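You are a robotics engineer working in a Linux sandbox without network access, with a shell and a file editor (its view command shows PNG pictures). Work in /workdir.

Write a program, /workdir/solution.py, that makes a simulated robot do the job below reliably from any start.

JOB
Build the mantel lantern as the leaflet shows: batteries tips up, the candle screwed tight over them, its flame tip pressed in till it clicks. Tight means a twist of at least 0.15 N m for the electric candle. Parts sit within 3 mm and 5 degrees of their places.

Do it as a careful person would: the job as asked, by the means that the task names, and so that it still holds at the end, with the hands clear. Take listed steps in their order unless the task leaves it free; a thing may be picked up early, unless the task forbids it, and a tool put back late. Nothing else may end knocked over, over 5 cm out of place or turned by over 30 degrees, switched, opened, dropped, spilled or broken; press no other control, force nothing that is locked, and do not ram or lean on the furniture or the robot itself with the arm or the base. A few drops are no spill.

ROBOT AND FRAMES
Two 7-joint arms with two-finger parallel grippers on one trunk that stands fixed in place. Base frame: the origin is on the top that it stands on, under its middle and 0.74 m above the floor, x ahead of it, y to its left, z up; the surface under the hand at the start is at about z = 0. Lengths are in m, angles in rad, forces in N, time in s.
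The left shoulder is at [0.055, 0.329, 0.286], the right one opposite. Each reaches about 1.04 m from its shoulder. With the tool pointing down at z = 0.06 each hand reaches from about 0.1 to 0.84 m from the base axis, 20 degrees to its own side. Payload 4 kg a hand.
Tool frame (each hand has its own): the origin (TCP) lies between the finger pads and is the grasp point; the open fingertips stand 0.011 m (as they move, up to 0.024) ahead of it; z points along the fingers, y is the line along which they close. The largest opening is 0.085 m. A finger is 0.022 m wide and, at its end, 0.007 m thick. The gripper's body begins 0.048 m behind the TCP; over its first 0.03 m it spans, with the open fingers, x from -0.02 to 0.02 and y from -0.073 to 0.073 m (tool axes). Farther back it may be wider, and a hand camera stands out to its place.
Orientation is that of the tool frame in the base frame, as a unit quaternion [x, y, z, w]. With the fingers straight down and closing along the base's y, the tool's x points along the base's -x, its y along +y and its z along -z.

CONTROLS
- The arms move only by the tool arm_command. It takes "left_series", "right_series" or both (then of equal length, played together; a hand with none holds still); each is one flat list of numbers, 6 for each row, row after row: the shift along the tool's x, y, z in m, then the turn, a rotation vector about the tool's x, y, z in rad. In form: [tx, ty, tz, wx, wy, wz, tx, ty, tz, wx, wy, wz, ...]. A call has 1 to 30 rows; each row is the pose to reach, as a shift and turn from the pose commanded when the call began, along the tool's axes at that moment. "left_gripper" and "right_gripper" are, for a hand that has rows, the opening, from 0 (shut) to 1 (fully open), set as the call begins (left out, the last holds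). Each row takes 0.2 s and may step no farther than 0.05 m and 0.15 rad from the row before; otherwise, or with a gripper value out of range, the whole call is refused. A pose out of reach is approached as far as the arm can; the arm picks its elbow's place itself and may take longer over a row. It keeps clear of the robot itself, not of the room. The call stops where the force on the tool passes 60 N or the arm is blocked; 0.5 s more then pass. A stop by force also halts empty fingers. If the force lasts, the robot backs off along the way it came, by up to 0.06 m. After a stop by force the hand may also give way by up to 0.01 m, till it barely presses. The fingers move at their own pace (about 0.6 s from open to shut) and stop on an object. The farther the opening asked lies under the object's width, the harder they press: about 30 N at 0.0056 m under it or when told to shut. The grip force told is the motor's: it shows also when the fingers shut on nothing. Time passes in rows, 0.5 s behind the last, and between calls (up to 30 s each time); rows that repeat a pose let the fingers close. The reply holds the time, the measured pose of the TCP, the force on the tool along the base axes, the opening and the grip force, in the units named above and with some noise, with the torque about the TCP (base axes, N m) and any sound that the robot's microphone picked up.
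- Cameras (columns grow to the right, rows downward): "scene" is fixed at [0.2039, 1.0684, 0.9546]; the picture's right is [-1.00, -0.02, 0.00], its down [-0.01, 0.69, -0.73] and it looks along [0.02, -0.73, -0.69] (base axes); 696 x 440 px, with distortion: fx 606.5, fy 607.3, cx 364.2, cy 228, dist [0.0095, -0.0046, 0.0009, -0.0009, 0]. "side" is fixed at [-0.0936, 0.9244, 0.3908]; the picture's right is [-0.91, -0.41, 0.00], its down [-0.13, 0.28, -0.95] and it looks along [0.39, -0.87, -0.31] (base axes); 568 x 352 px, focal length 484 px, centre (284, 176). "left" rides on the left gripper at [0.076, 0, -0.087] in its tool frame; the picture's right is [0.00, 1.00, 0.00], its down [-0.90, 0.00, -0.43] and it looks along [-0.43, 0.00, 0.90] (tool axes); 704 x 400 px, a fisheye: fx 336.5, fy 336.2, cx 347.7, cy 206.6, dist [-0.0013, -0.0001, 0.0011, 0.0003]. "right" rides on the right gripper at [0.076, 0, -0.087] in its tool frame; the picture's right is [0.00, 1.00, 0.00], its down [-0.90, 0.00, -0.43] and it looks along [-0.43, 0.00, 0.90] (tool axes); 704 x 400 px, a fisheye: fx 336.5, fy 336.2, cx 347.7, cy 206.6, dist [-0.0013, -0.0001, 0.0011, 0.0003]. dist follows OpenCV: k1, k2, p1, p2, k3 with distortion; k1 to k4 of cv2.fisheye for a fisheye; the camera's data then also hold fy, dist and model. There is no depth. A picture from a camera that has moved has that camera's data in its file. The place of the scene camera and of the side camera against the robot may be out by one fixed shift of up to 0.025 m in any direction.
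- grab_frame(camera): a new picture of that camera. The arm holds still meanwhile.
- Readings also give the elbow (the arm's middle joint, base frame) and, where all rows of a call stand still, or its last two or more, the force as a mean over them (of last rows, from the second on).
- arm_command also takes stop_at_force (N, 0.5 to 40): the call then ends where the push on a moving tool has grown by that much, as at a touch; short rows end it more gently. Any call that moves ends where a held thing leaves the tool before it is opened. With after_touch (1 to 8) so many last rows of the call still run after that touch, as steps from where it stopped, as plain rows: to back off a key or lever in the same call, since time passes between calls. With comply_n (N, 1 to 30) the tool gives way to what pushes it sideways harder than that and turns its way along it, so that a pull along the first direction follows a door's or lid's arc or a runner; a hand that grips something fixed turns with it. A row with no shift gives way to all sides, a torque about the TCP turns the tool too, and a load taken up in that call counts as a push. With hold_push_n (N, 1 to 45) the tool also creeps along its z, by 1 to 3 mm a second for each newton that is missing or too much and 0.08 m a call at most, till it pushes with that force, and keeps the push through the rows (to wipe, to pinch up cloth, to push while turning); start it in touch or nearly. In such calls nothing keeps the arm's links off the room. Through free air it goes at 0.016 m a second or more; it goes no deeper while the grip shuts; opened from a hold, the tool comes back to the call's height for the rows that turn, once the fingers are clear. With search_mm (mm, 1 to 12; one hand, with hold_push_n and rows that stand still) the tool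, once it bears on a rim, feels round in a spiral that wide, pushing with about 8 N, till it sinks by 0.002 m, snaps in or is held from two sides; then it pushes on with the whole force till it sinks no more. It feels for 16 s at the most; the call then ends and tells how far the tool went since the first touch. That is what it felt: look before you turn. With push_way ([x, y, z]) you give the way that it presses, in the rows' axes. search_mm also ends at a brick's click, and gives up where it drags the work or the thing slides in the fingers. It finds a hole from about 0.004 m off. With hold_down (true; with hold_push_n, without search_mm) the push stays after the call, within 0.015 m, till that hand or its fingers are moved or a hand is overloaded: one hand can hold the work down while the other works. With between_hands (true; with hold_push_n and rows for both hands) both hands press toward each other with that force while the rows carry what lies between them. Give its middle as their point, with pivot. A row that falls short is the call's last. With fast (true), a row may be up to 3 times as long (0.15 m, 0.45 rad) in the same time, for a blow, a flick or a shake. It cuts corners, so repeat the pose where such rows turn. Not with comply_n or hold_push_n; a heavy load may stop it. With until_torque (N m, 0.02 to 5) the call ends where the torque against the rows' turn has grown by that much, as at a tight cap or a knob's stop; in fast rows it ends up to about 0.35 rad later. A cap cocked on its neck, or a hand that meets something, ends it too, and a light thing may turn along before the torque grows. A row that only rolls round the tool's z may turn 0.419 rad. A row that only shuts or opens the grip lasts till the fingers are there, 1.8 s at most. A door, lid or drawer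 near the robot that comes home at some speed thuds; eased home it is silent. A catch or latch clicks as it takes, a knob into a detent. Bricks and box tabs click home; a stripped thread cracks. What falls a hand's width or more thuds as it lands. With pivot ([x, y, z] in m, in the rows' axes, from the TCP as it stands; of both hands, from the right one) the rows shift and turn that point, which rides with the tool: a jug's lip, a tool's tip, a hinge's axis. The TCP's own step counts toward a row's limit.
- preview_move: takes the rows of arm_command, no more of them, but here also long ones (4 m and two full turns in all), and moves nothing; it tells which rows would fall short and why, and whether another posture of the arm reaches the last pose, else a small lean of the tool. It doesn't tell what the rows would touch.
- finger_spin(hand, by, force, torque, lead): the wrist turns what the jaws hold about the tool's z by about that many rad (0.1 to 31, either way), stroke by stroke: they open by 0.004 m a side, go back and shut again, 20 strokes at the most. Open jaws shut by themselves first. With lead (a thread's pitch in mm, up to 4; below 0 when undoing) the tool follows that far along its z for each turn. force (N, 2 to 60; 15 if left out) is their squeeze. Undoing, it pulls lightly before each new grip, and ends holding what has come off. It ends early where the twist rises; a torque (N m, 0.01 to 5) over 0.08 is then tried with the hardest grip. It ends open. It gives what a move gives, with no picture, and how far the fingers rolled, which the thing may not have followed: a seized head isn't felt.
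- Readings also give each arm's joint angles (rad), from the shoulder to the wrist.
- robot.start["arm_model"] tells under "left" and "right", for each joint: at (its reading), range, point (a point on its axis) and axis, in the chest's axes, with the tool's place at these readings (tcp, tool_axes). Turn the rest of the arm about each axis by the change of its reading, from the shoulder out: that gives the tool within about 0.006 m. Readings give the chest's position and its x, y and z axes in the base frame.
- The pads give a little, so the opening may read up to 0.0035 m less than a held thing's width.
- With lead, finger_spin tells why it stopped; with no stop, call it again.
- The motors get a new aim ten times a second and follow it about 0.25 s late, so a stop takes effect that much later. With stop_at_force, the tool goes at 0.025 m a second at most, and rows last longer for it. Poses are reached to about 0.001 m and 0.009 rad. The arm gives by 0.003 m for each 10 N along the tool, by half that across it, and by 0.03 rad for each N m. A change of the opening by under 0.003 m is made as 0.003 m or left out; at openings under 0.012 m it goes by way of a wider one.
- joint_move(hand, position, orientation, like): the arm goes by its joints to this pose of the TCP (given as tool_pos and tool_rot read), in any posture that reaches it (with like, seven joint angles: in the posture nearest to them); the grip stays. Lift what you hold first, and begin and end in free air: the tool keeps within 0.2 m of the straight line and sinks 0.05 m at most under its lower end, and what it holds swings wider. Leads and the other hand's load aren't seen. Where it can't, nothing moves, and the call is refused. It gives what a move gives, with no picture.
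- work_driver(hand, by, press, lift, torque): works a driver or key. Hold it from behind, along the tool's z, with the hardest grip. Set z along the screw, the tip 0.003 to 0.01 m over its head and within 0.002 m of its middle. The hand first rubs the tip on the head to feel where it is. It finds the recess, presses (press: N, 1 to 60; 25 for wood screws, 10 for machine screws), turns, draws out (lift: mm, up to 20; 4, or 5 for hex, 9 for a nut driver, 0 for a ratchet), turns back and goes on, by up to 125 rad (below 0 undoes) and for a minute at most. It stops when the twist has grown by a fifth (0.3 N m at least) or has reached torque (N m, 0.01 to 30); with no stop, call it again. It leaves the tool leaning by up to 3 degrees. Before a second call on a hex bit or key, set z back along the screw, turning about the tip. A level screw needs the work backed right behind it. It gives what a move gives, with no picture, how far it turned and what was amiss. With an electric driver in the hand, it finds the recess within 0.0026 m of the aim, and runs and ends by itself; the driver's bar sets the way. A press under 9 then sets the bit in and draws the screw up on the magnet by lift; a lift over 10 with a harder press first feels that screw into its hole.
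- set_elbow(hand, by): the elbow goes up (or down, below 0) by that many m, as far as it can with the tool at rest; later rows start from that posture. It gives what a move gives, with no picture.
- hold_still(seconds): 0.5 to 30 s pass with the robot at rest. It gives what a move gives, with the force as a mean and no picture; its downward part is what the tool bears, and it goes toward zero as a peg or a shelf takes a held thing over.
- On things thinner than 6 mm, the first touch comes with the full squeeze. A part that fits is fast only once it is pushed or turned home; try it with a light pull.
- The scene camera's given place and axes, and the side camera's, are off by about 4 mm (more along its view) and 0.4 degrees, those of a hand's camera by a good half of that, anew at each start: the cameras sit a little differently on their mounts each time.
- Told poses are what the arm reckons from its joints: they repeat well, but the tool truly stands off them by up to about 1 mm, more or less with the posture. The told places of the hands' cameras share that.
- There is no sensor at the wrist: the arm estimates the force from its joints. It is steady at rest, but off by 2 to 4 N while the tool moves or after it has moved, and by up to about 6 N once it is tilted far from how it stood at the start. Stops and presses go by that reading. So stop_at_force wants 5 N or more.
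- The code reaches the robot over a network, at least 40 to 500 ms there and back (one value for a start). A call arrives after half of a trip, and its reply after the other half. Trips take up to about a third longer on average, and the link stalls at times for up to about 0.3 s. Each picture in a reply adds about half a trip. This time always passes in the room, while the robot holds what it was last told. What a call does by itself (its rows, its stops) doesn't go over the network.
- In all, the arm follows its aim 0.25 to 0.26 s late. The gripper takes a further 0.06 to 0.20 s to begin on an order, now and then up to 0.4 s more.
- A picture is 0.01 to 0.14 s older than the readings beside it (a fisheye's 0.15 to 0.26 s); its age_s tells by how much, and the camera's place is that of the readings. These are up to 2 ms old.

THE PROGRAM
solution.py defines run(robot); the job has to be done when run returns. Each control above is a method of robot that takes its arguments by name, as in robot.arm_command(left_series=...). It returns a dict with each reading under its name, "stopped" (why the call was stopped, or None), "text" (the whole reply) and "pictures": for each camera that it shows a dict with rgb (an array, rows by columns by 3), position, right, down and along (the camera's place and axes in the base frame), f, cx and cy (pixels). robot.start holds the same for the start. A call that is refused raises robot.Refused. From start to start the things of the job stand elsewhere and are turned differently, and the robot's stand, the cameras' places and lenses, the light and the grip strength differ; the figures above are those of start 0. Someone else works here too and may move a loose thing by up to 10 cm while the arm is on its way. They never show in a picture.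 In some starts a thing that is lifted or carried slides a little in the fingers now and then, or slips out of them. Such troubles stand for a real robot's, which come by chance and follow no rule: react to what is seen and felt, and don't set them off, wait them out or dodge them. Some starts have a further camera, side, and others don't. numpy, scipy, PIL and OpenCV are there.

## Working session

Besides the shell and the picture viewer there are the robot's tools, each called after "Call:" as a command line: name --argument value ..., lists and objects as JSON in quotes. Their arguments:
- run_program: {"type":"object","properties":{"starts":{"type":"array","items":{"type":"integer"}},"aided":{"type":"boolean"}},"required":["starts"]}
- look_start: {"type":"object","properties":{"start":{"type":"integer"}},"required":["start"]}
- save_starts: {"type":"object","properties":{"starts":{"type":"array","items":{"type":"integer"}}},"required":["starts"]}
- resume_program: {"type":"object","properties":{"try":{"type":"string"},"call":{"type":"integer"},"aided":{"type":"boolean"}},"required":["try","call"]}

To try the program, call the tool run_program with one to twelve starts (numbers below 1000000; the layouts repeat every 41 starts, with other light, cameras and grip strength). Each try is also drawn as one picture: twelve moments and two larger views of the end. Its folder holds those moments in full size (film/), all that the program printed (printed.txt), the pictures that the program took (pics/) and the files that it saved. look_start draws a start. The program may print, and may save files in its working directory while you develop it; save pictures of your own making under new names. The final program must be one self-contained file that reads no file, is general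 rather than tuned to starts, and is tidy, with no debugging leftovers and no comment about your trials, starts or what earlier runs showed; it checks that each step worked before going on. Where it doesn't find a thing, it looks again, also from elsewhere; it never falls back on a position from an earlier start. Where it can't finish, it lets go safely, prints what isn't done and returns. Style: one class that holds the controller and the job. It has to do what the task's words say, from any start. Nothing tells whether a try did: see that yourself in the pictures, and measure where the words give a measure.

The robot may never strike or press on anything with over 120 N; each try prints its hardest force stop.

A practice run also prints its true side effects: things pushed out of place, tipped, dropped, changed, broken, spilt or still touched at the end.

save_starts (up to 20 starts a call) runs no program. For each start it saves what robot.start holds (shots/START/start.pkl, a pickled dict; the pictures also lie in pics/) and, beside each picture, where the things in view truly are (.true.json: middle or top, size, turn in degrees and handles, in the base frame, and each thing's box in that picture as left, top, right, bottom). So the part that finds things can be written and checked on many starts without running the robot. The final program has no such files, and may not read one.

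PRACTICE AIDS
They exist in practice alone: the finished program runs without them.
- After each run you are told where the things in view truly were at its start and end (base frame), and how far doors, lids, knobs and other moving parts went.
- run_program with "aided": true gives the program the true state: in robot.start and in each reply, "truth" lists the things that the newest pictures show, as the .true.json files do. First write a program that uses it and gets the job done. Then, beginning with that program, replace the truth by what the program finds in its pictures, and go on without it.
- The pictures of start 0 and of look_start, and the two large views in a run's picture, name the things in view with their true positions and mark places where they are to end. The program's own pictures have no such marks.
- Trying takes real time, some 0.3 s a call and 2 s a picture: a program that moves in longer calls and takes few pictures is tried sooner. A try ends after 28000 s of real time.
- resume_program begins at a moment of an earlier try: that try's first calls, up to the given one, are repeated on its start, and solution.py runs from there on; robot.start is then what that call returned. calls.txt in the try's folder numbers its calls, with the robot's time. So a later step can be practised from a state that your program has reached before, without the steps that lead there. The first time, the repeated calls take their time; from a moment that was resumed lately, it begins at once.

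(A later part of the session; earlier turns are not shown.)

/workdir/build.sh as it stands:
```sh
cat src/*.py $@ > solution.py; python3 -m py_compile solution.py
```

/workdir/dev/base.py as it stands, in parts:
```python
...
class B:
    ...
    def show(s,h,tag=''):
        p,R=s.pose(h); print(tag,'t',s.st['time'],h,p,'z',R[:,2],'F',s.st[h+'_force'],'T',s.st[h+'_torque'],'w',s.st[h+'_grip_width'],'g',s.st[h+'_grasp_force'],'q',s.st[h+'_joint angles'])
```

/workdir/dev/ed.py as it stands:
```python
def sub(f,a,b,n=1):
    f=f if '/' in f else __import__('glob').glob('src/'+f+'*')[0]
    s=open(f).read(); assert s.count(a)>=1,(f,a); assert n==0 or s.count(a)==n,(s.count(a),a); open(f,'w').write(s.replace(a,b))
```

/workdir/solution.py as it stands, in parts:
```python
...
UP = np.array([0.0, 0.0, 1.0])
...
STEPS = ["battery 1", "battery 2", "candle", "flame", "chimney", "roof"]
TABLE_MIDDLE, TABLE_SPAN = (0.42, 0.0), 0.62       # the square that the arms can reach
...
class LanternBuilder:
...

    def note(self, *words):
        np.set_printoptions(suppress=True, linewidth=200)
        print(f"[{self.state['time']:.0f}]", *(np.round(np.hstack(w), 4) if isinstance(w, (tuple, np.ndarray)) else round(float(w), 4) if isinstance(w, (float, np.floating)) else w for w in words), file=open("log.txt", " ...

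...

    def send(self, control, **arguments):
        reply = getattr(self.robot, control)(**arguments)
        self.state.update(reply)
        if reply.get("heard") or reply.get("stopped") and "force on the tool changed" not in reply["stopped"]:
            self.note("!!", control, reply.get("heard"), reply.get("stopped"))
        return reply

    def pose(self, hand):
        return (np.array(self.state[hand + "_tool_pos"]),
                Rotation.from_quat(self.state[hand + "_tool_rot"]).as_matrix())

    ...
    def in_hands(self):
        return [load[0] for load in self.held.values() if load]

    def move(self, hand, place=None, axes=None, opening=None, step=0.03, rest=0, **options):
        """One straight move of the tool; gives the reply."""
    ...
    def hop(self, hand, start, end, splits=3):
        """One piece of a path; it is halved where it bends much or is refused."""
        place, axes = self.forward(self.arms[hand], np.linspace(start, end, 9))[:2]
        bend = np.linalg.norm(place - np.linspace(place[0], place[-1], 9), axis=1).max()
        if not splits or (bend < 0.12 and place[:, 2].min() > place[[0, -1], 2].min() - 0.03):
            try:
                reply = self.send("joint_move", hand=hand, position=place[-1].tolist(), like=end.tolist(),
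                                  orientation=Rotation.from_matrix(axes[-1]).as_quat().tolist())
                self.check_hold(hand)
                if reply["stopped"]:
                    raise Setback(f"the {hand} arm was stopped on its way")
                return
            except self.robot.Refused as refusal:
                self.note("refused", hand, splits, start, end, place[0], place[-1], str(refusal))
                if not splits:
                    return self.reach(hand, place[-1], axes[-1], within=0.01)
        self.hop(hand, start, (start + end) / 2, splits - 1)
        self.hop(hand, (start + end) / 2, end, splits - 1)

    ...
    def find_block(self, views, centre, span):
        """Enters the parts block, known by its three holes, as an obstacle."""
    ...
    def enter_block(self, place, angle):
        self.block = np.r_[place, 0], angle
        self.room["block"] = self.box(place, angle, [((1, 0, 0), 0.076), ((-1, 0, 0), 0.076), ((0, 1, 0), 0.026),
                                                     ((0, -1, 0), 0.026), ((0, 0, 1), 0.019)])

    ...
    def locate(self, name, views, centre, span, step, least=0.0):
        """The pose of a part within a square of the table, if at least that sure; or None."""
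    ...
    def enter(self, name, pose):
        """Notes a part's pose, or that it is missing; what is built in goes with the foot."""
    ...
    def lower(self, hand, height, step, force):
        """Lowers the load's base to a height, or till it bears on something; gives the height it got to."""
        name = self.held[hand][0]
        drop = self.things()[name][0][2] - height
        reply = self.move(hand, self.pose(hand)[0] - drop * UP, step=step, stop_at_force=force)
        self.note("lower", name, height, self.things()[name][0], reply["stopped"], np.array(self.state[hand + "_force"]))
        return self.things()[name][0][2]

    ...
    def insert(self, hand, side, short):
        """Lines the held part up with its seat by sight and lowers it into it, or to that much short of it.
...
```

```bash
cd /workdir; sed -n 236,262p src/20*.py; sed -n 1,30p src/40*.py; grep -h "\] block" runs/02[5-8]_start*/log.txt | awk '{print $3}' | sort -n | tr '\n' ' '; sed -n 17,60p runs/028_start59/log.txt | cut -c1-170
```

```text
                self.room["wall"] = self.convex([-way], [-offset - 0.02])
            if lengths[degrees].max() > 0.15:
                self.room[f"board {degrees // 90}"] = self.convex([-way, UP], [-offset, 0.17])

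    def find_block(self, views, centre, span):
        """Enters the parts block, known by its three holes, as an obstacle."""
        holes = [np.array([[x, 0, 0.018]]) for x in (-0.045, 0, 0.05)]
        ring = 0.016 * level(np.arange(6) * math.pi / 3)
        pattern = [(HOLE, hole) for hole in holes[:2]] + [(DARK, holes[2])] + [(WOOD, hole + ring) for hole in holes]
        score, place, angle = self.best_match(views, pattern, centre, span, 0.004)
        self.note("block", score, place, angle)
        if score > 0.4:
            self.enter_block(place, angle)

    def enter_block(self, place, angle):
        self.block = np.r_[place, 0], angle
        self.room["block"] = self.box(place, angle, [((1, 0, 0), 0.076), ((-1, 0, 0), 0.076), ((0, 1, 0), 0.026),
                                                     ((0, -1, 0), 0.026), ((0, 0, 1), 0.019)])

    # ------------------------------------------------------------------ planning

    def routes(self, hand, places, axes, opening, load=None, ignore=(), loaded=1):
        """Rates rows of tool poses that are to be passed in straight moves; gives costs and postures.

        The load counts at the first few poses only, since it is meant to touch things at the later ones."""
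        number, first = self.postures_for(hand, places[:, 0], axes[:, 0], 4)
        crossing = ramp(places[number, 0, 1] * (1 if hand == "right" else -1), 0.1, 0.4)
        chain, cost = [first], 0.03 * np.abs(first - self.joints(hand)).sum(1) + 2 * crossing
        least, strain = np.ones(len(first)), np.zeros(len(first))
        for k in range(places.shape[1]):
            if not len(number):
                break
            good = np.ones(len(number), bool)
            if k:
                postures, good = self.inverse(hand, places[number, k], axes[number, k], chain[-1], 10, False)
                good &= np.abs(postures - chain[-1])[:, :6].max(1) < 1.0
                chain.append(postures)
            least = np.minimum(least, self.clearance(hand, chain[-1], opening, load if k < loaded else None, ignore, True))
            strain = np.maximum(strain, self.strain(hand, chain[-1]))
            good &= least > 0.0015
            number, cost, least, strain = number[good], cost[good], least[good], strain[good]
            chain = [postures[good] for postures in chain]
        costs, postures = np.full(len(places), np.inf), np.zeros((len(places), places.shape[1], 7))
        cost = cost + strain + 3 * ramp(least, 0.02, 0) ** 3 + 0.3 * ramp(least, 0.05, 0)
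        for k in np.argsort(-cost):
            costs[number[k]], postures[number[k]] = cost[k], [link[k] for link in chain]
        return costs, postures

0.6361 0.6759 0.687 0.6873 0.7149 0.7267 0.7403 0.7435 0.7509 0.7552 0.7657 0.7807 0.7954 0.8006 0.8032 0.8033 0.8081 0.8117 0.8186 0.8198 0.8284 0.831 0.8351 0.8389 0.8407 0.8441 0.8483 0.8484 0.8502 0.851 0.8544 0.8588 0.8636 0.8637 0.8713 0.8767 0.8843 0.8867 0.8963 0.9014 0.9027 0.9195 0.92 0.9243 0.9267 0.9306 0.9352 0.94 0.9464 0.9506 0.9721 0.9725 0.9726 0.9991 1.01 [40] refit battery 2 [ 0.5348  0.0739 -0.      0.      0.      1.    ] 0.7695 0.8153
[40] refit battery 1 [ 0.5348  0.0739 -0.      0.      0.      1.    ] 0.7677 0.8153
[64] view 7 left
[64] refit foot [ 0.409  -0.0287  0.0006  0.      0.      1.    ] 0.6675 0.9199
[68] gone foot
[68] view 8 left
[74] gone foot
[74] view 9 left
[79] gone foot
[79] view 10 left
[83] gone foot
[83] view 11 left
[83] calibrated left [-0.0006 -0.0023  0.0057 -0.0039  0.0011 -0.0001] [ 0.4088 -0.0298  0.0001  0.      0.      1.    ] [0.7157 0.146  0.1387 0.1449 0.1624]
[83] Setback: the views of the foot do not agree
[95] gone foot
[95] view 12 left
[101] gone foot
[101] view 13 left
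[107] gone foot
[107] view 14 left
[107] block 0.6361 [ 0.332 -0.012] 2.9845
[107] refit foot [ 0.3182 -0.0399  0.0001  0.      0.      1.    ] 0.7171 0.9444
[116] view 15 left
[116] refit foot [ 0.3173 -0.0365  0.0006  0.      0.      1.    ] 0.6849 0.9402
[120] view 16 left
[126] view 17 left
[131] view 18 left
[136] view 19 left
[136] calibrated left [-0.0003 -0.0007  0.0059 -0.0025  0.0016 -0.0004] [ 0.3176 -0.0388  0.0001  0.      0.      1.    ] [0.7183 0.6756 0.7338 0.7311 0.7451]
[136] bores 89.5
[153] view 20 right
[153] refit foot [ 0.3139 -0.0373  0.0002  0.      0.      1.    ] 0.6954 0.9521
[157] view 21 right
[162] view 22 right
[168] view 23 right
[172] view 24 right
[172] calibrated right [ 0.0016 -0.001   0.0003 -0.0023  0.0031  0.0023] [ 0.3165 -0.039   0.      0.      0.      1.    ] [0.6962 0.6913 0.7387 0.7154 0.7019]
[172] bores 89.0
[172] plan battery 1 2.0812 left [ 0.  0. -1.] [-0.309  -0.9511  0.    ]
[187] view 25 left
[187] refit battery 1 [ 0.5353  0.0755 -0.      0.      0.      1.    ] 0.7529 0.6838
[190] view 26 left
[190] refit battery 1 [ 0.5357  0.0755 -0.      0.      0.      1.    ] 0.7558 0.6753
[196] grasp [-0.0001 -0.0004 -0.0001]
```

```bash
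cd /workdir; grep -n "find_block" src/*.py dev/*.py | cut -c1-150; python3 - <<'E'
import sys; sys.path.insert(0,'dev')
from ed import sub
sub('20','''    def find_block(self, views, centre, span):
        """Enters the parts block, known by its three holes, as an obstacle."""
''','''    def find_block(self, views):
        """Enters the parts block, known by its three holes, as an obstacle; the foot's bores must not pass for them."""
        centre, span = (self.block[0][:2], 0.12) if self.block else (TABLE_MIDDLE, TABLE_SPAN)
''')
sub('20','''        if score > 0.4:
            self.enter_block(place, angle)''','''        if score > 0.4 and ("foot" in self.missing or np.linalg.norm(place - self.parts["foot"][0][:2]) > 0.06):
            self.enter_block(place, angle)''')
sub('50','''        self.find_block(views, TABLE_MIDDLE, TABLE_SPAN)
        for name in ["foot"] + STEPS[::-1]:
            if name in self.missing and name not in self.in_hands():
                self.enter(name, self.locate(name, views, TABLE_MIDDLE, TABLE_SPAN, 0.004))
''','''        for name in ["foot"] + STEPS[::-1]:
            if name in self.missing and name not in self.in_hands():
                self.enter(name, self.locate(name, views, TABLE_MIDDLE, TABLE_SPAN, 0.004))
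        self.find_block(views)
''')
sub('50','"""Enters the block and the loose parts that these views of the table show."""','"""Enters the missing parts and the block that these views of the table show."""')
E
cat > dev/strip.py <<'E'
# builds the final solution.py from src without the debugging
import glob,re
s=''.join(open(f).read() for f in sorted(glob.glob('src/*.py')))
a=s.index('    def note(self'); b=s.index('    def send(self')
s=s[:a]+s[b:]
s=re.sub(r'        if reply.get\("heard"\) or reply.get\("stopped"\) and.*\n','',s)
s=re.sub(r'(?m)^ *self\.(note|dump)\(.*\n','',s)
s=s.replace('except self.robot.Refused as refusal:','except self.robot.Refused:')
s=s.replace('''        reply = self.move(hand, self.pose(hand)[0] - drop * UP''','''        self.move(hand, self.pose(hand)[0] - drop * UP''')
open('solution.py','w').write(s)
E
python3 dev/strip.py; python3 -m pyflakes solution.py 2>&1 | head; python3 -m py_compile solution.py; wc solution.py; awk 'length>130' solution.py | wc -l; awk 'length>120' solution.py | wc -l; ./build.sh
```

```text
src/20_pictures.py:240:    def find_block(self, views, centre, span):
src/50_looking.py:33:        self.find_block(views, TABLE_MIDDLE, TABLE_SPAN)
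dev/good_024.py:678:    def find_block(self, views, centre, span):
dev/good_024.py:1187:        self.find_block(views, TABLE_MIDDLE, TABLE_SPAN)
dev/good_026.py:682:    def find_block(self, views, centre, span):
dev/good_026.py:1218:        self.find_block(views, TABLE_MIDDLE, TABLE_SPAN)
dev/good_027.py:682:    def find_block(self, views, centre, span):
dev/good_027.py:1218:        self.find_block(views, TABLE_MIDDLE, TABLE_SPAN)
dev/good_028.py:682:    def find_block(self, views, centre, span):
dev/good_028.py:1218:        self.find_block(views, TABLE_MIDDLE, TABLE_SPAN)
python3.13: No module named pyflakes
  1683  12059 100329 solution.py
8
44
```

Call:
run_program --starts '[65,66,67,68,110,111,82,83,84,85,86,87]'

```text
start 65: the program ran to its end; ended at 689 s after 388 calls; force stops 0; side effects: none; picture: runs/029_start65/film.png
truly, at the start (base frame, m): lantern foot middle [0.484, -0.096, 0.025], turned -98.0 degrees; battery middle [0.169, -0.018, 0.025], turned 64.0 degrees; battery middle [0.425, 0.027, 0.025], turned -58.0 degrees; frosted glass chimney middle [0.64, 0.007, 0.068], turned 59.0 degrees; lantern roof middle [0.61, -0.222, 0.025], turned 77.0 degrees; electric candle middle [0.072, -0.119, 0.023], turned 39.0 degrees; flame tip middle [0.117, 0.016, 0.007], turned -169.0 degrees; leaflet middle [0.568, 0.197, 0.133], turned 9.0 degrees; parts block middle [0.265, -0.06, 0.009], turned 0.0 degrees
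truly, at the end (base frame, m): lantern foot middle [0.484, -0.096, 0.025], turned -102.0 degrees; battery middle [0.483, -0.105, 0.045], turned 164.0 degrees; battery middle [0.486, -0.088, 0.045], turned -62.0 degrees; frosted glass chimney middle [0.483, -0.096, 0.088], turned 46.0 degrees; lantern roof middle [0.484, -0.096, 0.171], turned 100.0 degrees; electric candle middle [0.484, -0.096, 0.058], turned -151.0 degrees; flame tip middle [0.484, -0.096, 0.107], turned -112.0 degrees; parts block middle [0.265, -0.06, 0.009], turned 0.0 degrees; leaflet middle [0.568, 0.197, 0.133], turned 9.0 degrees
The lantern is built.

start 66: the program ran to its end; ended at 671 s after 386 calls; force stops 0; side effects: none; picture: runs/029_start66/film.png
truly, at the start (base frame, m): lantern foot middle [0.599, 0.059, 0.025], turned -174.0 degrees; battery middle [0.442, -0.06, 0.025], turned -103.0 degrees; battery middle [0.376, -0.041, 0.025], turned 170.0 degrees; frosted glass chimney middle [0.758, -0.065, 0.068], turned 18.0 degrees; lantern roof middle [0.534, -0.074, 0.025], turned 116.0 degrees; electric candle middle [0.328, 0.023, 0.023], turned 86.0 degrees; flame tip middle [0.615, -0.161, 0.007], turned 177.0 degrees; leaflet middle [0.468, 0.277, 0.133], turned 9.0 degrees; parts block middle [0.265, -0.06, 0.009], turned 0.0 degrees
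truly, at the end (base frame, m): lantern foot middle [0.599, 0.059, 0.025], turned -178.0 degrees; battery middle [0.607, 0.059, 0.045], turned -87.0 degrees; battery middle [0.59, 0.058, 0.045], turned -174.0 degrees; frosted glass chimney middle [0.599, 0.058, 0.088], turned 33.0 degrees; lantern roof middle [0.599, 0.058, 0.171], turned 128.0 degrees; electric candle middle [0.599, 0.059, 0.058], turned 154.0 degrees; flame tip middle [0.599, 0.059, 0.107], turned -104.0 degrees; leaflet middle [0.468, 0.277, 0.133], turned 9.0 degrees; parts block middle [0.265, -0.06, 0.009], turned 0.0 degrees
Setback: the candle slipped out of the fingers
Setback: there is no clear path for the right arm
Setback: there is no clear path for the right arm
Setback: the candle is not where it was
The lantern is built.

start 67: the program ran to its end; ended at 619 s after 358 calls; force stops 0; side effects: none; picture: runs/029_start67/film.png
truly, at the start (base frame, m): lantern foot middle [0.399, -0.022, 0.025], turned -140.0 degrees; battery middle [0.51, -0.026, 0.025], turned 64.0 degrees; battery middle [0.502, 0.073, 0.025], turned 4.0 degrees; frosted glass chimney middle [0.107, 0.02, 0.068], turned 43.0 degrees; lantern roof middle [0.25, 0.031, 0.025], turned -156.0 degrees; electric candle middle [0.75, 0.109, 0.023], turned -87.0 degrees; flame tip middle [0.789, -0.023, 0.007], turned 53.0 degrees; leaflet middle [0.461, -0.274, 0.133], turned 175.0 degrees; parts block middle [0.635, 0.06, 0.009], turned -180.0 degrees
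truly, at the end (base frame, m): lantern foot middle [0.399, -0.021, 0.025], turned -143.0 degrees; battery middle [0.393, -0.026, 0.045], turned 101.0 degrees; battery middle [0.406, -0.016, 0.045], turned -16.0 degrees; frosted glass chimney middle [0.399, -0.021, 0.088], turned 0.0 degrees; lantern roof middle [0.399, -0.021, 0.171], turned -177.0 degrees; electric candle middle [0.399, -0.021, 0.058], turned 35.0 degrees; flame tip middle [0.399, -0.021, 0.107], turned -146.0 degrees; parts block middle [0.635, 0.06, 0.009], turned -180.0 degrees; leaflet middle [0.461, -0.274, 0.133], turned 175.0 degrees
The lantern is built.

start 68: the program ran to its end; ended at 736 s after 412 calls; force stops 0; side effects: none; picture: runs/029_start68/film.png
truly, at the start (base frame, m): lantern foot middle [0.637, -0.168, 0.025], turned -87.0 degrees; battery middle [0.19, 0.014, 0.025], turned 62.0 degrees; battery middle [0.571, -0.07, 0.025], turned -46.0 degrees; frosted glass chimney middle [0.849, -0.109, 0.068], turned -112.0 degrees; lantern roof middle [0.577, 0.008, 0.025], turned 149.0 degrees; electric candle middle [0.255, 0.067, 0.023], turned 68.0 degrees; flame tip middle [0.468, -0.141, 0.007], turned -116.0 degrees; leaflet middle [0.497, 0.281, 0.133], turned -6.0 degrees; parts block middle [0.265, -0.06, 0.009], turned 0.0 degrees
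truly, at the end (base frame, m): lantern foot middle [0.563, -0.178, 0.025], turned -88.0 degrees; battery middle [0.563, -0.187, 0.045], turned -52.0 degrees; battery middle [0.563, -0.169, 0.045], turned -57.0 degrees; frosted glass chimney middle [0.563, -0.177, 0.088], turned -93.0 degrees; lantern roof middle [0.564, -0.177, 0.171], turned 129.0 degrees; electric candle middle [0.563, -0.178, 0.058], turned 77.0 degrees; flame tip middle [0.563, -0.178, 0.107], turned -85.0 degrees; parts block middle [0.265, -0.06, 0.009], turned 0.0 degrees; leaflet middle [0.497, 0.281, 0.133], turned -6.0 degrees
Setback: the views of the foot do not agree
The lantern is built.

start 110: the program ran to its end; ended at 332 s after 190 calls; force stops 0; side effects: none; picture: runs/029_start110/film.png
truly, at the start (base frame, m): lantern foot middle [0.218, -0.345, 0.025], turned 103.0 degrees; battery middle [0.119, 0.168, 0.025], turned -73.0 degrees; battery middle [0.408, 0.264, 0.025], turned -66.0 degrees; frosted glass chimney middle [0.36, -0.258, 0.068], turned 1.0 degrees; lantern roof middle [0.233, -0.122, 0.025], turned 0.0 degrees; electric candle middle [0.028, 0.117, 0.023], turned 144.0 degrees; flame tip middle [0.265, -0.219, 0.007], turned -70.0 degrees; leaflet middle [0.562, -0.267, 0.133], turned -101.0 degrees; parts block middle [0.24, 0.035, 0.009], turned -90.0 degrees
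truly, at the end (base frame, m): lantern foot middle [0.218, -0.345, 0.025], turned 103.0 degrees; battery middle [0.43, 0.124, 0.007], turned 45.0 degrees; frosted glass chimney middle [0.36, -0.258, 0.068], turned 1.0 degrees; lantern roof middle [0.233, -0.122, 0.025], turned 0.0 degrees; electric candle middle [0.028, 0.117, 0.023], turned 144.0 degrees; flame tip middle [0.265, -0.219, 0.007], turned -70.0 degrees; parts block middle [0.24, 0.035, 0.009], turned -90.0 degrees; leaflet middle [0.562, -0.267, 0.133], turned -101.0 degrees
Setback: the right arm was stopped on its way
Setback: the battery 1 slipped out of the fingers
Setback: the battery 1 slipped out of the fingers
Setback: the left hand cannot get a view of the lantern
Setback: the left hand cannot get a view of the lantern
Setback: the left hand cannot get a view of the lantern
Setback: the foot is not where it was
Setback: the foot is nowhere to be seen
Not done: battery 1, battery 2, candle, flame, chimney, roof (the foot is nowhere to be seen).

start 111: the program ran to its end; ended at 727 s after 404 calls; force stops 0; side effects: none; picture: runs/029_start111/film.png
truly, at the start (base frame, m): lantern foot middle [0.473, 0.101, 0.025], turned -175.0 degrees; battery middle [0.504, -0.002, 0.025], turned -68.0 degrees; battery middle [0.556, -0.039, 0.025], turned -166.0 degrees; frosted glass chimney middle [0.183, -0.007, 0.068], turned 4.0 degrees; lantern roof middle [0.284, 0.073, 0.025], turned -87.0 degrees; electric candle middle [0.761, 0.145, 0.023], turned 121.0 degrees; flame tip middle [0.703, -0.013, 0.007], turned 113.0 degrees; leaflet middle [0.455, -0.234, 0.133], turned 166.0 degrees; parts block middle [0.635, 0.06, 0.009], turned -180.0 degrees
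truly, at the end (base frame, m): lantern foot middle [0.473, 0.101, 0.025], turned -178.0 degrees; battery middle [0.464, 0.101, 0.045], turned -44.0 degrees; battery middle [0.481, 0.102, 0.045], turned -162.0 degrees; frosted glass chimney middle [0.473, 0.102, 0.088], turned -20.0 degrees; lantern roof middle [0.474, 0.102, 0.171], turned -107.0 degrees; electric candle middle [0.473, 0.101, 0.058], turned 48.0 degrees; flame tip middle [0.473, 0.101, 0.107], turned 76.0 degrees; parts block middle [0.635, 0.06, 0.009], turned -180.0 degrees; leaflet middle [0.455, -0.234, 0.133], turned 166.0 degrees
Setback: the battery 2 slipped out of the fingers
The lantern is built.

start 82: the program ran to its end; ended at 786 s after 456 calls; force stops 0; side effects: none; picture: runs/029_start82/film.png
truly, at the start (base frame, m): lantern foot middle [0.232, 0.047, 0.025], turned -64.0 degrees; battery middle [0.185, 0.339, 0.025], turned 109.0 degrees; battery middle [0.339, 0.154, 0.025], turned -171.0 degrees; frosted glass chimney middle [0.187, -0.176, 0.068], turned -12.0 degrees; lantern roof middle [0.287, -0.173, 0.025], turned 106.0 degrees; electric candle middle [0.297, 0.491, 0.023], turned 13.0 degrees; flame tip middle [0.334, 0.399, 0.007], turned 98.0 degrees; leaflet middle [0.486, 0.001, 0.133], turned -88.0 degrees; parts block middle [0.24, 0.235, 0.009], turned -90.0 degrees
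truly, at the end (base frame, m): lantern foot middle [0.231, 0.047, 0.025], turned -70.0 degrees; battery middle [0.235, 0.039, 0.045], turned -153.0 degrees; battery middle [0.228, 0.055, 0.045], turned -155.0 degrees; frosted glass chimney middle [0.231, 0.047, 0.088], turned 77.0 degrees; lantern roof middle [0.231, 0.046, 0.171], turned 134.0 degrees; electric candle middle [0.231, 0.047, 0.058], turned 53.0 degrees; flame tip middle [0.231, 0.047, 0.107], turned 70.0 degrees; leaflet middle [0.486, 0.001, 0.133], turned -88.0 degrees; parts block middle [0.24, 0.235, 0.009], turned -90.0 degrees
Setback: the battery 2 slipped out of the fingers
Setback: the battery 2 does not sit in the fingers as it did
Setback: the candle is not where it was
Setback: the flame is not where it was
Setback: the chimney slipped out of the fingers
Setback: the roof is not where it was
The lantern is built.

start 83: the program ran to its end; ended at 738 s after 414 calls; force stops 0; side effects: none; picture: runs/029_start83/film.png
truly, at the start (base frame, m): lantern foot middle [0.429, 0.123, 0.025], turned 5.0 degrees; battery middle [0.67, 0.109, 0.007], turned -4.0 degrees; battery middle [0.826, -0.089, 0.025], turned -136.0 degrees; frosted glass chimney middle [0.347, -0.06, 0.068], turned 142.0 degrees; lantern roof middle [0.191, 0.138, 0.025], turned 22.0 degrees; electric candle middle [0.639, 0.218, 0.023], turned -163.0 degrees; flame tip middle [0.291, 0.14, 0.007], turned 132.0 degrees; leaflet middle [0.473, -0.287, 0.133], turned -180.0 degrees; parts block middle [0.638, 0.052, 0.009], turned 152.0 degrees
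truly, at the end (base frame, m): lantern foot middle [0.429, 0.122, 0.025], turned 0.0 degrees; battery middle [0.437, 0.122, 0.045], turned -152.0 degrees; battery middle [0.42, 0.122, 0.045], turned -157.0 degrees; frosted glass chimney middle [0.429, 0.122, 0.088], turned 166.0 degrees; lantern roof middle [0.43, 0.123, 0.171], turned 0.0 degrees; electric candle middle [0.429, 0.122, 0.058], turned -155.0 degrees; flame tip middle [0.429, 0.122, 0.107], turned -74.0 degrees; parts block middle [0.638, 0.052, 0.009], turned 152.0 degrees
Setback: the roof slipped out of the fingers
The lantern is built.

start 84: the program ran to its end; ended at 613 s after 371 calls; force stops 0; side effects: none; picture: runs/029_start84/film.png
truly, at the start (base frame, m): lantern foot middle [0.331, -0.157, 0.025], turned 144.0 degrees; battery middle [0.087, -0.018, 0.025], turned 87.0 degrees; battery middle [0.151, -0.292, 0.025], turned -92.0 degrees; frosted glass chimney middle [0.381, -0.431, 0.068], turned 151.0 degrees; lantern roof middle [0.269, -0.332, 0.025], turned 173.0 degrees; electric candle middle [0.293, 0.216, 0.023], turned 122.0 degrees; flame tip middle [0.138, -0.182, 0.007], turned -95.0 degrees; parts block middle [0.24, 0.035, 0.009], turned -90.0 degrees; leaflet middle [0.563, -0.208, 0.133], turned -88.0 degrees
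truly, at the end (base frame, m): lantern foot middle [0.331, -0.157, 0.025], turned 141.0 degrees; battery middle [0.338, -0.162, 0.045], turned 44.0 degrees; battery middle [0.324, -0.152, 0.045], turned -124.0 degrees; frosted glass chimney middle [0.331, -0.158, 0.088], turned -157.0 degrees; lantern roof middle [0.331, -0.159, 0.171], turned -171.0 degrees; electric candle middle [0.331, -0.157, 0.058], turned -74.0 degrees; flame tip middle [0.331, -0.157, 0.107], turned 65.0 degrees; parts block middle [0.24, 0.035, 0.009], turned -90.0 degrees; leaflet middle [0.563, -0.208, 0.133], turned -88.0 degrees
Setback: the candle slipped out of the fingers
The lantern is built.

start 85: the program ran to its end; ended at 611 s after 365 calls; force stops 0; side effects: none; picture: runs/029_start85/film.png
truly, at the start (base frame, m): lantern foot middle [0.441, 0.017, 0.025], turned -166.0 degrees; battery middle [0.659, -0.103, 0.025], turned 7.0 degrees; battery middle [0.556, -0.091, 0.025], turned 149.0 degrees; frosted glass chimney middle [0.308, 0.24, 0.068], turned 27.0 degrees; lantern roof middle [0.297, -0.021, 0.025], turned 21.0 degrees; electric candle middle [0.848, 0.075, 0.023], turned 160.0 degrees; flame tip middle [0.676, 0.159, 0.007], turned 47.0 degrees; leaflet middle [0.509, -0.264, 0.133], turned 171.0 degrees; parts block middle [0.635, 0.06, 0.009], turned -180.0 degrees
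truly, at the end (base frame, m): lantern foot middle [0.441, 0.017, 0.025], turned -169.0 degrees; battery middle [0.433, 0.016, 0.045], turned 49.0 degrees; battery middle [0.449, 0.018, 0.045], turned 146.0 degrees; frosted glass chimney middle [0.441, 0.017, 0.088], turned 67.0 degrees; lantern roof middle [0.441, 0.017, 0.171], turned 45.0 degrees; electric candle middle [0.441, 0.017, 0.058], turned -142.0 degrees; flame tip middle [0.441, 0.017, 0.107], turned -139.0 degrees; leaflet middle [0.509, -0.264, 0.133], turned 171.0 degrees; parts block middle [0.635, 0.06, 0.009], turned -180.0 degrees
The lantern is built.

start 86: the program ran to its end; ended at 634 s after 392 calls; force stops 0; side effects: none; picture: runs/029_start86/film.png
truly, at the start (base frame, m): lantern foot middle [0.448, -0.013, 0.025], turned -99.0 degrees; battery middle [0.76, -0.063, 0.025], turned 175.0 degrees; battery middle [0.553, -0.031, 0.025], turned -61.0 degrees; frosted glass chimney middle [0.061, 0.168, 0.068], turned 24.0 degrees; lantern roof middle [0.284, 0.025, 0.025], turned -122.0 degrees; electric candle middle [0.574, 0.276, 0.023], turned -103.0 degrees; flame tip middle [0.629, -0.043, 0.007], turned -4.0 degrees; leaflet middle [0.52, -0.277, 0.133], turned 164.0 degrees; parts block middle [0.635, 0.06, 0.009], turned 180.0 degrees
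truly, at the end (base frame, m): lantern foot middle [0.448, -0.013, 0.025], turned -100.0 degrees; battery middle [0.45, -0.004, 0.045], turned -114.0 degrees; battery middle [0.447, -0.021, 0.045], turned -86.0 degrees; frosted glass chimney middle [0.449, -0.013, 0.088], turned -32.0 degrees; lantern roof middle [0.449, -0.013, 0.171], turned -139.0 degrees; electric candle middle [0.448, -0.013, 0.058], turned 68.0 degrees; flame tip middle [0.448, -0.013, 0.107], turned 130.0 degrees; leaflet middle [0.52, -0.277, 0.133], turned 164.0 degrees; parts block middle [0.635, 0.06, 0.009], turned 180.0 degrees
Setback: the battery 1 slipped out of the fingers
The lantern is built.

start 87: the program ran to its end; ended at 736 s after 459 calls; force stops 0; side effects: none; picture: runs/029_start87/film.png
truly, at the start (base frame, m): lantern foot middle [0.467, -0.119, 0.025], turned -3.0 degrees; battery middle [0.291, 0.014, 0.025], turned -47.0 degrees; battery middle [0.286, -0.157, 0.025], turned -154.0 degrees; frosted glass chimney middle [0.684, 0.023, 0.068], turned -20.0 degrees; lantern roof middle [0.59, -0.242, 0.025], turned 167.0 degrees; electric candle middle [0.082, -0.076, 0.023], turned -104.0 degrees; flame tip middle [0.559, 0.008, 0.007], turned 106.0 degrees; leaflet middle [0.552, 0.246, 0.133], turned -9.0 degrees; parts block middle [0.265, -0.06, 0.009], turned 0.0 degrees
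truly, at the end (base frame, m): lantern foot middle [0.466, -0.118, 0.025], turned -3.0 degrees; battery middle [0.458, -0.118, 0.045], turned -96.0 degrees; battery middle [0.475, -0.119, 0.045], turned -139.0 degrees; frosted glass chimney middle [0.466, -0.119, 0.088], turned -43.0 degrees; lantern roof middle [0.467, -0.119, 0.171], turned -172.0 degrees; electric candle middle [0.466, -0.118, 0.058], turned 158.0 degrees; flame tip middle [0.466, -0.118, 0.107], turned -59.0 degrees; parts block middle [0.265, -0.06, 0.009], turned 0.0 degrees; leaflet middle [0.552, 0.246, 0.133], turned -9.0 degrees
Setback: the candle slipped out of the fingers
Setback: the chimney slipped out of the fingers
The lantern is built.
```

```bash
cd /workdir; cat runs/029_start110/log.txt | cut -c1-200
```

```text
[9] view 1 left
[14] view 2 left
[20] view 3 left
[26] view 4 right
[31] view 5 right
[36] view 6 right
[36] refit foot [ 0.2166 -0.3445 -0.0002  0.      0.      1.    ] 0.7365 0.8795
[36] refit roof [ 0.2327 -0.122  -0.      0.      0.      1.    ] 0.7333 0.9561
[36] refit chimney [ 0.3593 -0.2555 -0.      0.      0.      1.    ] 0.6503 0.9685
[36] refit flame [ 0.2555 -0.1963  0.0072  0.4155 -0.9096  0.    ] 0.6775 1.0008
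[36] refit candle [ 0.0589  0.0957  0.0229 -0.8129  0.5824  0.    ] 0.6048 0.9331
[36] refit candle [-0.0022  0.1393  0.0229  0.8119 -0.5838  0.    ] 0.6923 0.9295
[36] refit candle [ 0.0756  0.0839  0.0229 -0.8147  0.5799  0.    ] 0.4735 0.7579
[36] refit candle [ 0.0023  0.1364  0.0229  0.8117 -0.5841  0.    ] 0.6864 0.851
[36] refit candle [ 0.0368  0.1127  0.0229 -0.8123  0.5832  0.    ] 0.4449 0.7324
[36] refit battery 2 [ 0.1177  0.1689 -0.      0.      0.      1.    ] 0.7786 0.9125
[36] refit battery 2 [ 0.4076  0.2644 -0.      0.      0.      1.    ] 0.7856 0.7386
[36] refit battery 1 [ 0.4076  0.2644 -0.      0.      0.      1.    ] 0.7855 0.7386
[36] block 0.8898 [0.238 0.038] 4.7647
[66] view 7 left
[66] refit foot [ 0.2154 -0.3463 -0.0004  0.      0.      1.    ] 0.7718 0.9968
[69] view 8 left
[74] view 9 left
[78] view 10 left
[82] view 11 left
[82] calibrated left [-0.0012  0.0019 -0.0012  0.0015 -0.0023  0.0028] [ 0.2173 -0.3452 -0.      0.      0.      1.    ] [0.7746 0.7353 0.69   0.6959 0.7509]
[82] bores 103.5
[90] view 12 right
[90] refit foot [ 0.2182 -0.3412 -0.0005  0.      0.      1.    ] 0.7399 0.9678
[94] view 13 right
[98] view 14 right
[103] view 15 right
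[106] view 16 right
[106] calibrated right [-0.0035 -0.0022 -0.0024 -0.007   0.0046  0.0009] [ 0.2167 -0.3424 -0.      0.      0.      1.    ] [0.7241 0.7155 0.6751 0.6709 0.6928]
[106] bores 103.5
[106] plan battery 1 3.7541 left [ 0.  0. -1.] [-0.1045 -0.9945  0.    ]
[124] view 17 left
[124] refit battery 1 [0.4081 0.2645 0.     0.     0.     1.    ] 0.62 0.7696
[127] view 18 left
[127] refit battery 1 [0.4083 0.2643 0.     0.     0.     1.    ] 0.6075 0.7605
[131] grasp [-0.     -0.0001 -0.0008]
[134] !! joint_move None stopped (left hand): the held thing left the tool; the commanded pose is now the measured one
[134] Setback: the right arm was stopped on its way
[140] Setback: the battery 1 slipped out of the fingers
[153] view 19 right
[158] view 20 right
[164] view 21 right
[164] refit battery 1 [ 0.4067  0.2652 -0.      0.      0.      1.    ] 0.6889 0.9492
[164] refit battery 1 [0.4038 0.2495 0.0068 0.2258 0.9742 0.    ] 0.5409 0.9851
[164] block 1.01 [0.238 0.04 ] 4.7386
[164] plan battery 1 3.605 left [ 0.  0. -1.] [ 0.1045 -0.9945  0.    ]
[176] view 22 left
[176] refit battery 1 [0.4079 0.2638 0.     0.     0.     1.    ] 0.6339 0.7696
[181] view 23 left
[181] refit battery 1 [0.4078 0.2643 0.     0.     0.     1.    ] 0.641 0.7511
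[184] grasp [ 0.0004 -0.0002  0.0004]
[195] !! joint_move None stopped (left hand): the held thing left the tool; the commanded pose is now the measured one
[195] Setback: the battery 1 slipped out of the fingers
[204] view 24 right
[209] view 25 right
[214] view 26 right
[214] refit battery 1 [ 0.3621  0.0783  0.0068 -0.6293 -0.7771  0.    ] 0.6897 0.9615
[214] block 0.9605 [0.24  0.032] 1.5708
[214] plan battery 1 4.8941 right [ 0.9613  0.     -0.2756] [-0.  0. -1.]
[235] view 27 right
[235] refit battery 1 [ 0.3614  0.0784  0.0068 -0.617  -0.787   0.    ] 0.6684 0.9726
[238] view 28 right
[238] refit battery 1 [ 0.3614  0.0776  0.0068 -0.6221 -0.7829  0.    ] 0.6606 1.0015
[243] grasp [ 0.0004  0.0007 -0.0011]
[256] Setback: the left hand cannot get a view of the lantern
[262] Setback: the left hand cannot get a view of the lantern
[267] Setback: the left hand cannot get a view of the lantern
[279] refused left 3 [ 1.8347 -0.5078 -0.099   1.259   0.1023  1.428   0.5173] [ 1.7061  0.6969 -0.0978  1.4245  0.4111  1.0454  0.0999] [-0.0211  0.08    0.7071] [ 0.0421 -0.2196  0.1491] it found no
[281] refused left 2 [ 1.7704  0.0946 -0.0984  1.3417  0.2567  1.2367  0.3086] [ 1.7061  0.6969 -0.0978  1.4245  0.4111  1.0454  0.0999] [-0.0118 -0.159   0.4797] [ 0.0421 -0.2196  0.1491] it found no
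[283] refused left 1 [ 1.7383  0.3957 -0.0981  1.3831  0.3339  1.1411  0.2043] [ 1.7061  0.6969 -0.0978  1.4245  0.4111  1.0454  0.0999] [ 0.0114 -0.2156  0.3201] [ 0.0421 -0.2196  0.1491] it found no
[285] refused left 0 [ 1.7222  0.5463 -0.098   1.4038  0.3725  1.0932  0.1521] [ 1.7061  0.6969 -0.0978  1.4245  0.4111  1.0454  0.0999] [ 0.0262 -0.2244  0.2351] [ 0.0421 -0.2196  0.1491] it found no
[286] watcher left [-0.2358  0.0632  0.2268] 14.3808 0.0422 0.9925 1.0
[287] view 29 left
[289] view 30 right
[289] register foot left [0. 0. 0.] 0.0 0
[289] register foot right [-0.0005 -0.0028  0.    ] 0.6617 17
[289] refit foot [ 0.2834 -0.2261 -0.0001  0.      0.      1.    ] 0.2049 0.5064
[289] refit foot [ 0.2633 -0.2446 -0.      0.      0.      1.    ] 0.2142 0.5429
[289] refit foot [ 0.3196 -0.2514  0.0001  0.      0.      1.    ] 0.2968 0.6003
[289] Setback: the foot is not where it was
[289] refused right 3 [ 1.23   1.023  0.609  2.028  0.113  1.358 -2.587] [-0.1279  0.3422  0.2388  2.0121  0.2804  1.4772 -2.3178] [ 0.2223 -0.3151  0.1417] [ 0.1971 -0.4741  0.2374] it found no way t
[289] refused right 2 [ 1.23   1.023  0.609  2.028  0.113  1.358 -2.587] [ 0.551   0.6826  0.4239  2.02    0.1967  1.4176 -2.4524] [ 0.2223 -0.3151  0.1417] [ 0.232  -0.3824  0.1804] it found no way t
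[289] refused right 1 [ 1.23   1.023  0.609  2.028  0.113  1.358 -2.587] [ 0.8905  0.8528  0.5164  2.024   0.1549  1.3878 -2.5197] [ 0.2223 -0.3151  0.1417] [ 0.2293 -0.3445  0.1584] it found no way t
[289] refused right 0 [ 1.23   1.023  0.609  2.028  0.113  1.358 -2.587] [ 1.0603  0.9379  0.5627  2.026   0.1339  1.3729 -2.5533] [ 0.2223 -0.3151  0.1417] [ 0.2259 -0.3288  0.1494] it found no way t
[292] refused right 0 [ 1.0603  0.9379  0.5627  2.026   0.1339  1.3729 -2.5533] [ 0.8905  0.8528  0.5164  2.024   0.1549  1.3878 -2.5197] [ 0.2259 -0.3288  0.1494] [ 0.2293 -0.3445  0.1584] it found n
[294] refused right 1 [ 0.8905  0.8528  0.5164  2.024   0.1549  1.3878 -2.5197] [ 0.551   0.6826  0.4239  2.02    0.1967  1.4176 -2.4524] [ 0.2293 -0.3445  0.1584] [ 0.232  -0.3824  0.1804] it found n
[294] refused right 0 [ 0.8905  0.8528  0.5164  2.024   0.1549  1.3878 -2.5197] [ 0.7208  0.7677  0.4702  2.022   0.1758  1.4027 -2.486 ] [ 0.2293 -0.3445  0.1584] [ 0.2317 -0.3624  0.1688] it found n
[297] refused right 0 [ 0.7208  0.7677  0.4702  2.022   0.1758  1.4027 -2.486 ] [ 0.551   0.6826  0.4239  2.02    0.1967  1.4176 -2.4524] [ 0.2317 -0.3624  0.1688] [ 0.232  -0.3824  0.1804] it found n
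[298] refused right 2 [ 1.23   1.358  1.464  2.04  -0.307  1.489 -1.536] [-0.135   0.779   0.732   1.82   -0.1535  1.4153 -1.536 ] [ 0.2301 -0.3575  0.1657] [ 0.2397 -0.508   0.1405] it found no way t
[298] refused right 1 [ 1.23   1.358  1.464  2.04  -0.307  1.489 -1.536] [ 0.5475  1.0685  1.098   1.93   -0.2302  1.4521 -1.536 ] [ 0.2301 -0.3575  0.1657] [ 0.2352 -0.4256  0.1399] it found no way t
[298] refused right 0 [ 1.23   1.358  1.464  2.04  -0.307  1.489 -1.536] [ 0.8888  1.2132  1.281   1.985  -0.2686  1.4706 -1.536 ] [ 0.2301 -0.3575  0.1657] [ 0.2328 -0.392   0.1514] it found no way t
[299] refused right 2 [ 1.23   1.358  1.464  2.04  -0.307  1.489 -1.536] [-0.135   0.779   0.732   1.82   -0.1535  1.4153 -1.536 ] [ 0.2301 -0.3575  0.1657] [ 0.2397 -0.508   0.1405] it found no way t
[299] refused right 1 [ 1.23   1.358  1.464  2.04  -0.307  1.489 -1.536] [ 0.5475  1.0685  1.098   1.93   -0.2302  1.4521 -1.536 ] [ 0.2301 -0.3575  0.1657] [ 0.2352 -0.4256  0.1399] it found no way t
[299] refused right 0 [ 1.23   1.358  1.464  2.04  -0.307  1.489 -1.536] [ 0.8888  1.2132  1.281   1.985  -0.2686  1.4706 -1.536 ] [ 0.2301 -0.3575  0.1657] [ 0.2328 -0.392   0.1514] it found no way t
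[301] refused right 2 [ 1.23   1.358  1.464  2.04  -0.307  1.489 -1.536] [-0.135   0.779   0.732   1.82   -0.1535  1.4153 -1.536 ] [ 0.2301 -0.3575  0.1657] [ 0.2397 -0.508   0.1405] it found no way t
[301] refused right 1 [ 1.23   1.358  1.464  2.04  -0.307  1.489 -1.536] [ 0.5475  1.0685  1.098   1.93   -0.2302  1.4521 -1.536 ] [ 0.2301 -0.3575  0.1657] [ 0.2352 -0.4256  0.1399] it found no way t
[301] refused right 0 [ 1.23   1.358  1.464  2.04  -0.307  1.489 -1.536] [ 0.8888  1.2132  1.281   1.985  -0.2686  1.4706 -1.536 ] [ 0.2301 -0.3575  0.1657] [ 0.2328 -0.392   0.1514] it found no way t
[303] refused right 2 [ 1.23   1.358  1.464  2.04  -0.307  1.489 -1.536] [ 0.115   0.779   0.732   1.82   -0.1535  1.4153 -1.536 ] [ 0.2301 -0.3575  0.1657] [ 0.2782 -0.458   0.1405] it found no way t
[303] refused right 1 [ 1.23   1.358  1.464  2.04  -0.307  1.489 -1.536] [ 0.6725  1.0685  1.098   1.93   -0.2302  1.4521 -1.536 ] [ 0.2301 -0.3575  0.1657] [ 0.2458 -0.403   0.1399] it found no way t
[303] refused right 0 [ 1.23   1.358  1.464  2.04  -0.307  1.489 -1.536] [ 0.9512  1.2132  1.281   1.985  -0.2686  1.4706 -1.536 ] [ 0.2301 -0.3575  0.1657] [ 0.2363 -0.381   0.1514] it found no way t
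[304] refused right 2 [ 1.23   1.358  1.464  2.04  -0.307  1.489 -1.536] [-0.135   0.779   0.732   1.82   -0.1535  1.4153 -1.536 ] [ 0.2301 -0.3575  0.1657] [ 0.2397 -0.508   0.1405] it found no way t
[304] refused right 1 [ 1.23   1.358  1.464  2.04  -0.307  1.489 -1.536] [ 0.5475  1.0685  1.098   1.93   -0.2302  1.4521 -1.536 ] [ 0.2301 -0.3575  0.1657] [ 0.2352 -0.4256  0.1399] it found no way t
[304] refused right 0 [ 1.23   1.358  1.464  2.04  -0.307  1.489 -1.536] [ 0.8888  1.2132  1.281   1.985  -0.2686  1.4706 -1.536 ] [ 0.2301 -0.3575  0.1657] [ 0.2328 -0.392   0.1514] it found no way t
[306] refused right 2 [ 1.23   1.358  1.464  2.04  -0.307  1.489 -1.536] [-0.135   0.779   0.732   1.82   -0.1535  1.4153 -1.536 ] [ 0.2301 -0.3575  0.1657] [ 0.2397 -0.508   0.1405] it found no way t
[306] refused right 1 [ 1.23   1.358  1.464  2.04  -0.307  1.489 -1.536] [ 0.5475  1.0685  1.098   1.93   -0.2302  1.4521 -1.536 ] [ 0.2301 -0.3575  0.1657] [ 0.2352 -0.4256  0.1399] it found no way t
[306] refused right 0 [ 1.23   1.358  1.464  2.04  -0.307  1.489 -1.536] [ 0.8888  1.2132  1.281   1.985  -0.2686  1.4706 -1.536 ] [ 0.2301 -0.3575  0.1657] [ 0.2328 -0.392   0.1514] it found no way t
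[308] Setback: the foot is nowhere to be seen
[308] put down battery 1 5.0518 [0.4123 0.1377 0.0068] [ 0.7071 -0.7071  0.    ]
[328] lower battery 1 0.0028 [0.4128 0.1378 0.0068] stopped in row 10 (right hand): the force on the tool changed by as much as was asked; the commanded pose now lies on the row's line, as far along a
```

View /workdir/runs/029_start110/film.png

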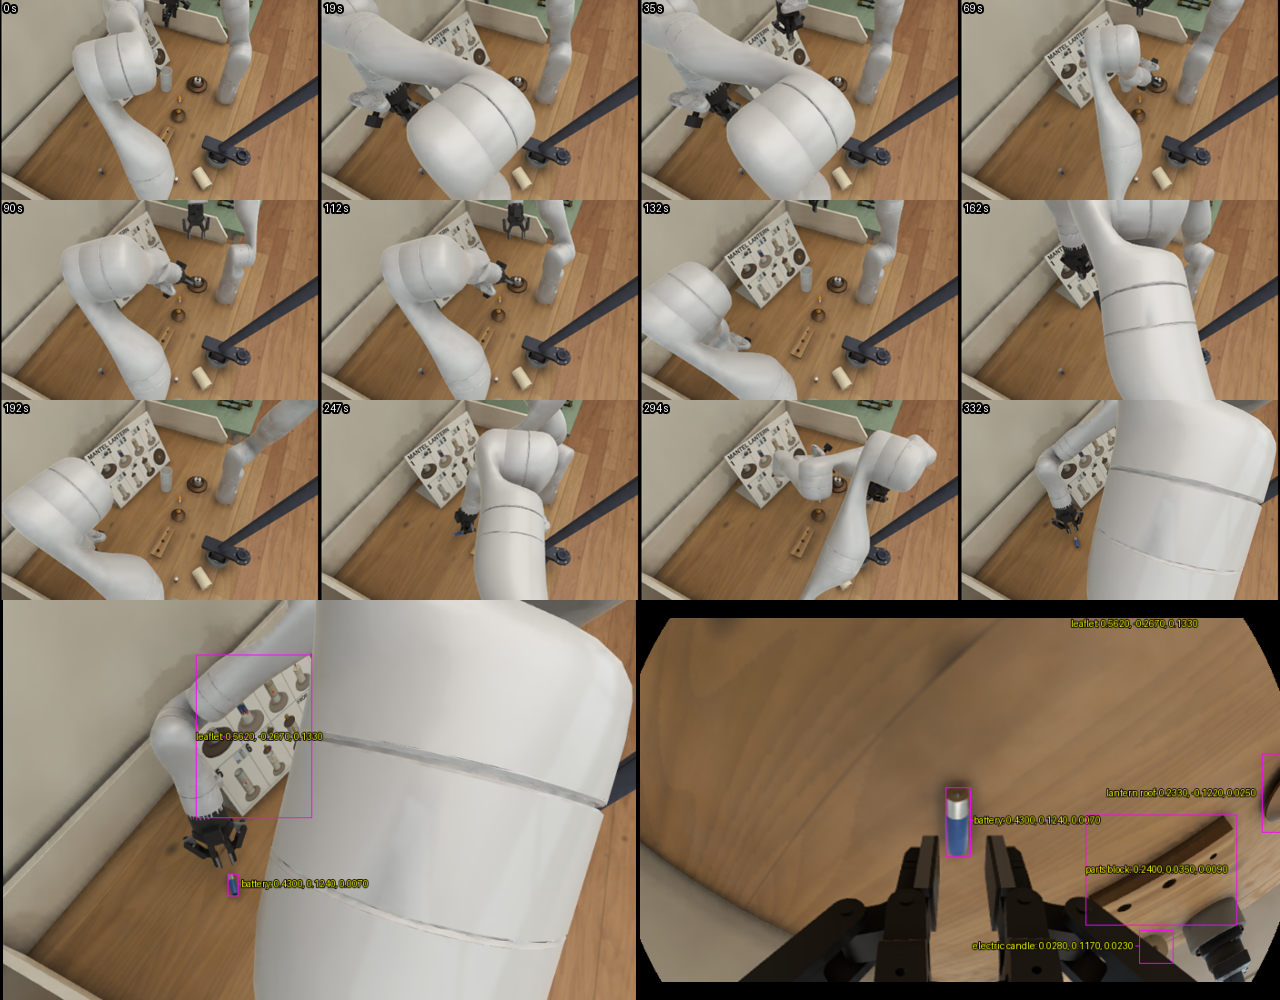

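```bash
cd /workdir; grep -h refused runs/0*/log.txt | sed 's/.*\] \([a-zA-Z].*\)/\1/' | sort | uniq -c | sort -rn | head -5 | cut -c1-500; grep -c refused runs/02[5-9]*/log.txt | grep -v ":0"; grep -h watcher runs/02[6-9]*/log.txt | sed 's/.*\] \([0-9.]*\) .*/\1/' | sort -n | awk '{a[NR]=$1} END {print NR, a[1], a[int(NR/2)], a[int(NR*.9)], a[int(NR*.97)], a[NR-4],a[NR-3],a[NR-2],a[NR-1], a[NR]}'; grep -v "register" runs/029_start66/log.txt | grep -B6 -A9 "no clear path" | cut -c1-190
```

```text
    132 it found no way there; nothing moved
runs/025_start20/log.txt:1
runs/025_start22/log.txt:1
runs/025_start23/log.txt:1
runs/025_start26/log.txt:1
runs/025_start29/log.txt:1
runs/026_start1/log.txt:1
runs/026_start2/log.txt:1
runs/027_start41/log.txt:5
runs/027_start43/log.txt:1
runs/027_start46/log.txt:1
runs/027_start50/log.txt:1
runs/028_start54/log.txt:4
runs/028_start55/log.txt:1
runs/028_start61/log.txt:1
runs/028_start63/log.txt:1
runs/029_start110/log.txt:30
runs/029_start111/log.txt:1
runs/029_start67/log.txt:1
runs/029_start82/log.txt:1
runs/029_start84/log.txt:1
runs/029_start86/log.txt:1
runs/029_start87/log.txt:2
372 1.6923 2.4178 3.6037 3.9666 5.0299 6.156 6.4629 6.9153 14.3808
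[246] view 35 left
[251] view 36 left
[256] view 37 left
[256] refit candle [ 0.3347 -0.0012  0.0229  0.1972  0.9804  0.    ] 0.798 1.01
[256] block 0.983 [ 0.264 -0.058] 0.0524
[256] plan candle 1.4574 right [ 0.9659  0.     -0.2588] [ 0. -0. -1.]
[263] Setback: there is no clear path for the right arm
[263] plan candle 1.4084 right [ 0.9659  0.     -0.2588] [ 0. -0. -1.]
[265] Setback: there is no clear path for the right arm
[265] plan candle 1.5546 right [ 0.9659  0.     -0.2588] [ 0.1534 -0.0308 -0.9877]
[277] view 38 right
[277] refit candle [ 0.3334 -0.0001  0.0228  0.1937  0.9811  0.    ] 0.5795 0.7211
[277] refit candle [ 0.348   0.074   0.0228 -0.1942 -0.981   0.    ] 0.6962 0.7107
[277] Setback: the candle is not where it was
[277] plan candle 1.0934 left [ 0.8192  0.     -0.5736] [ 0.1535 -0.0304 -0.9877]
[290] view 39 left
[290] refit candle [ 0.349   0.0722  0.0228 -0.1976 -0.9803  0.    ] 0.7728 0.6997
[295] view 40 left
```

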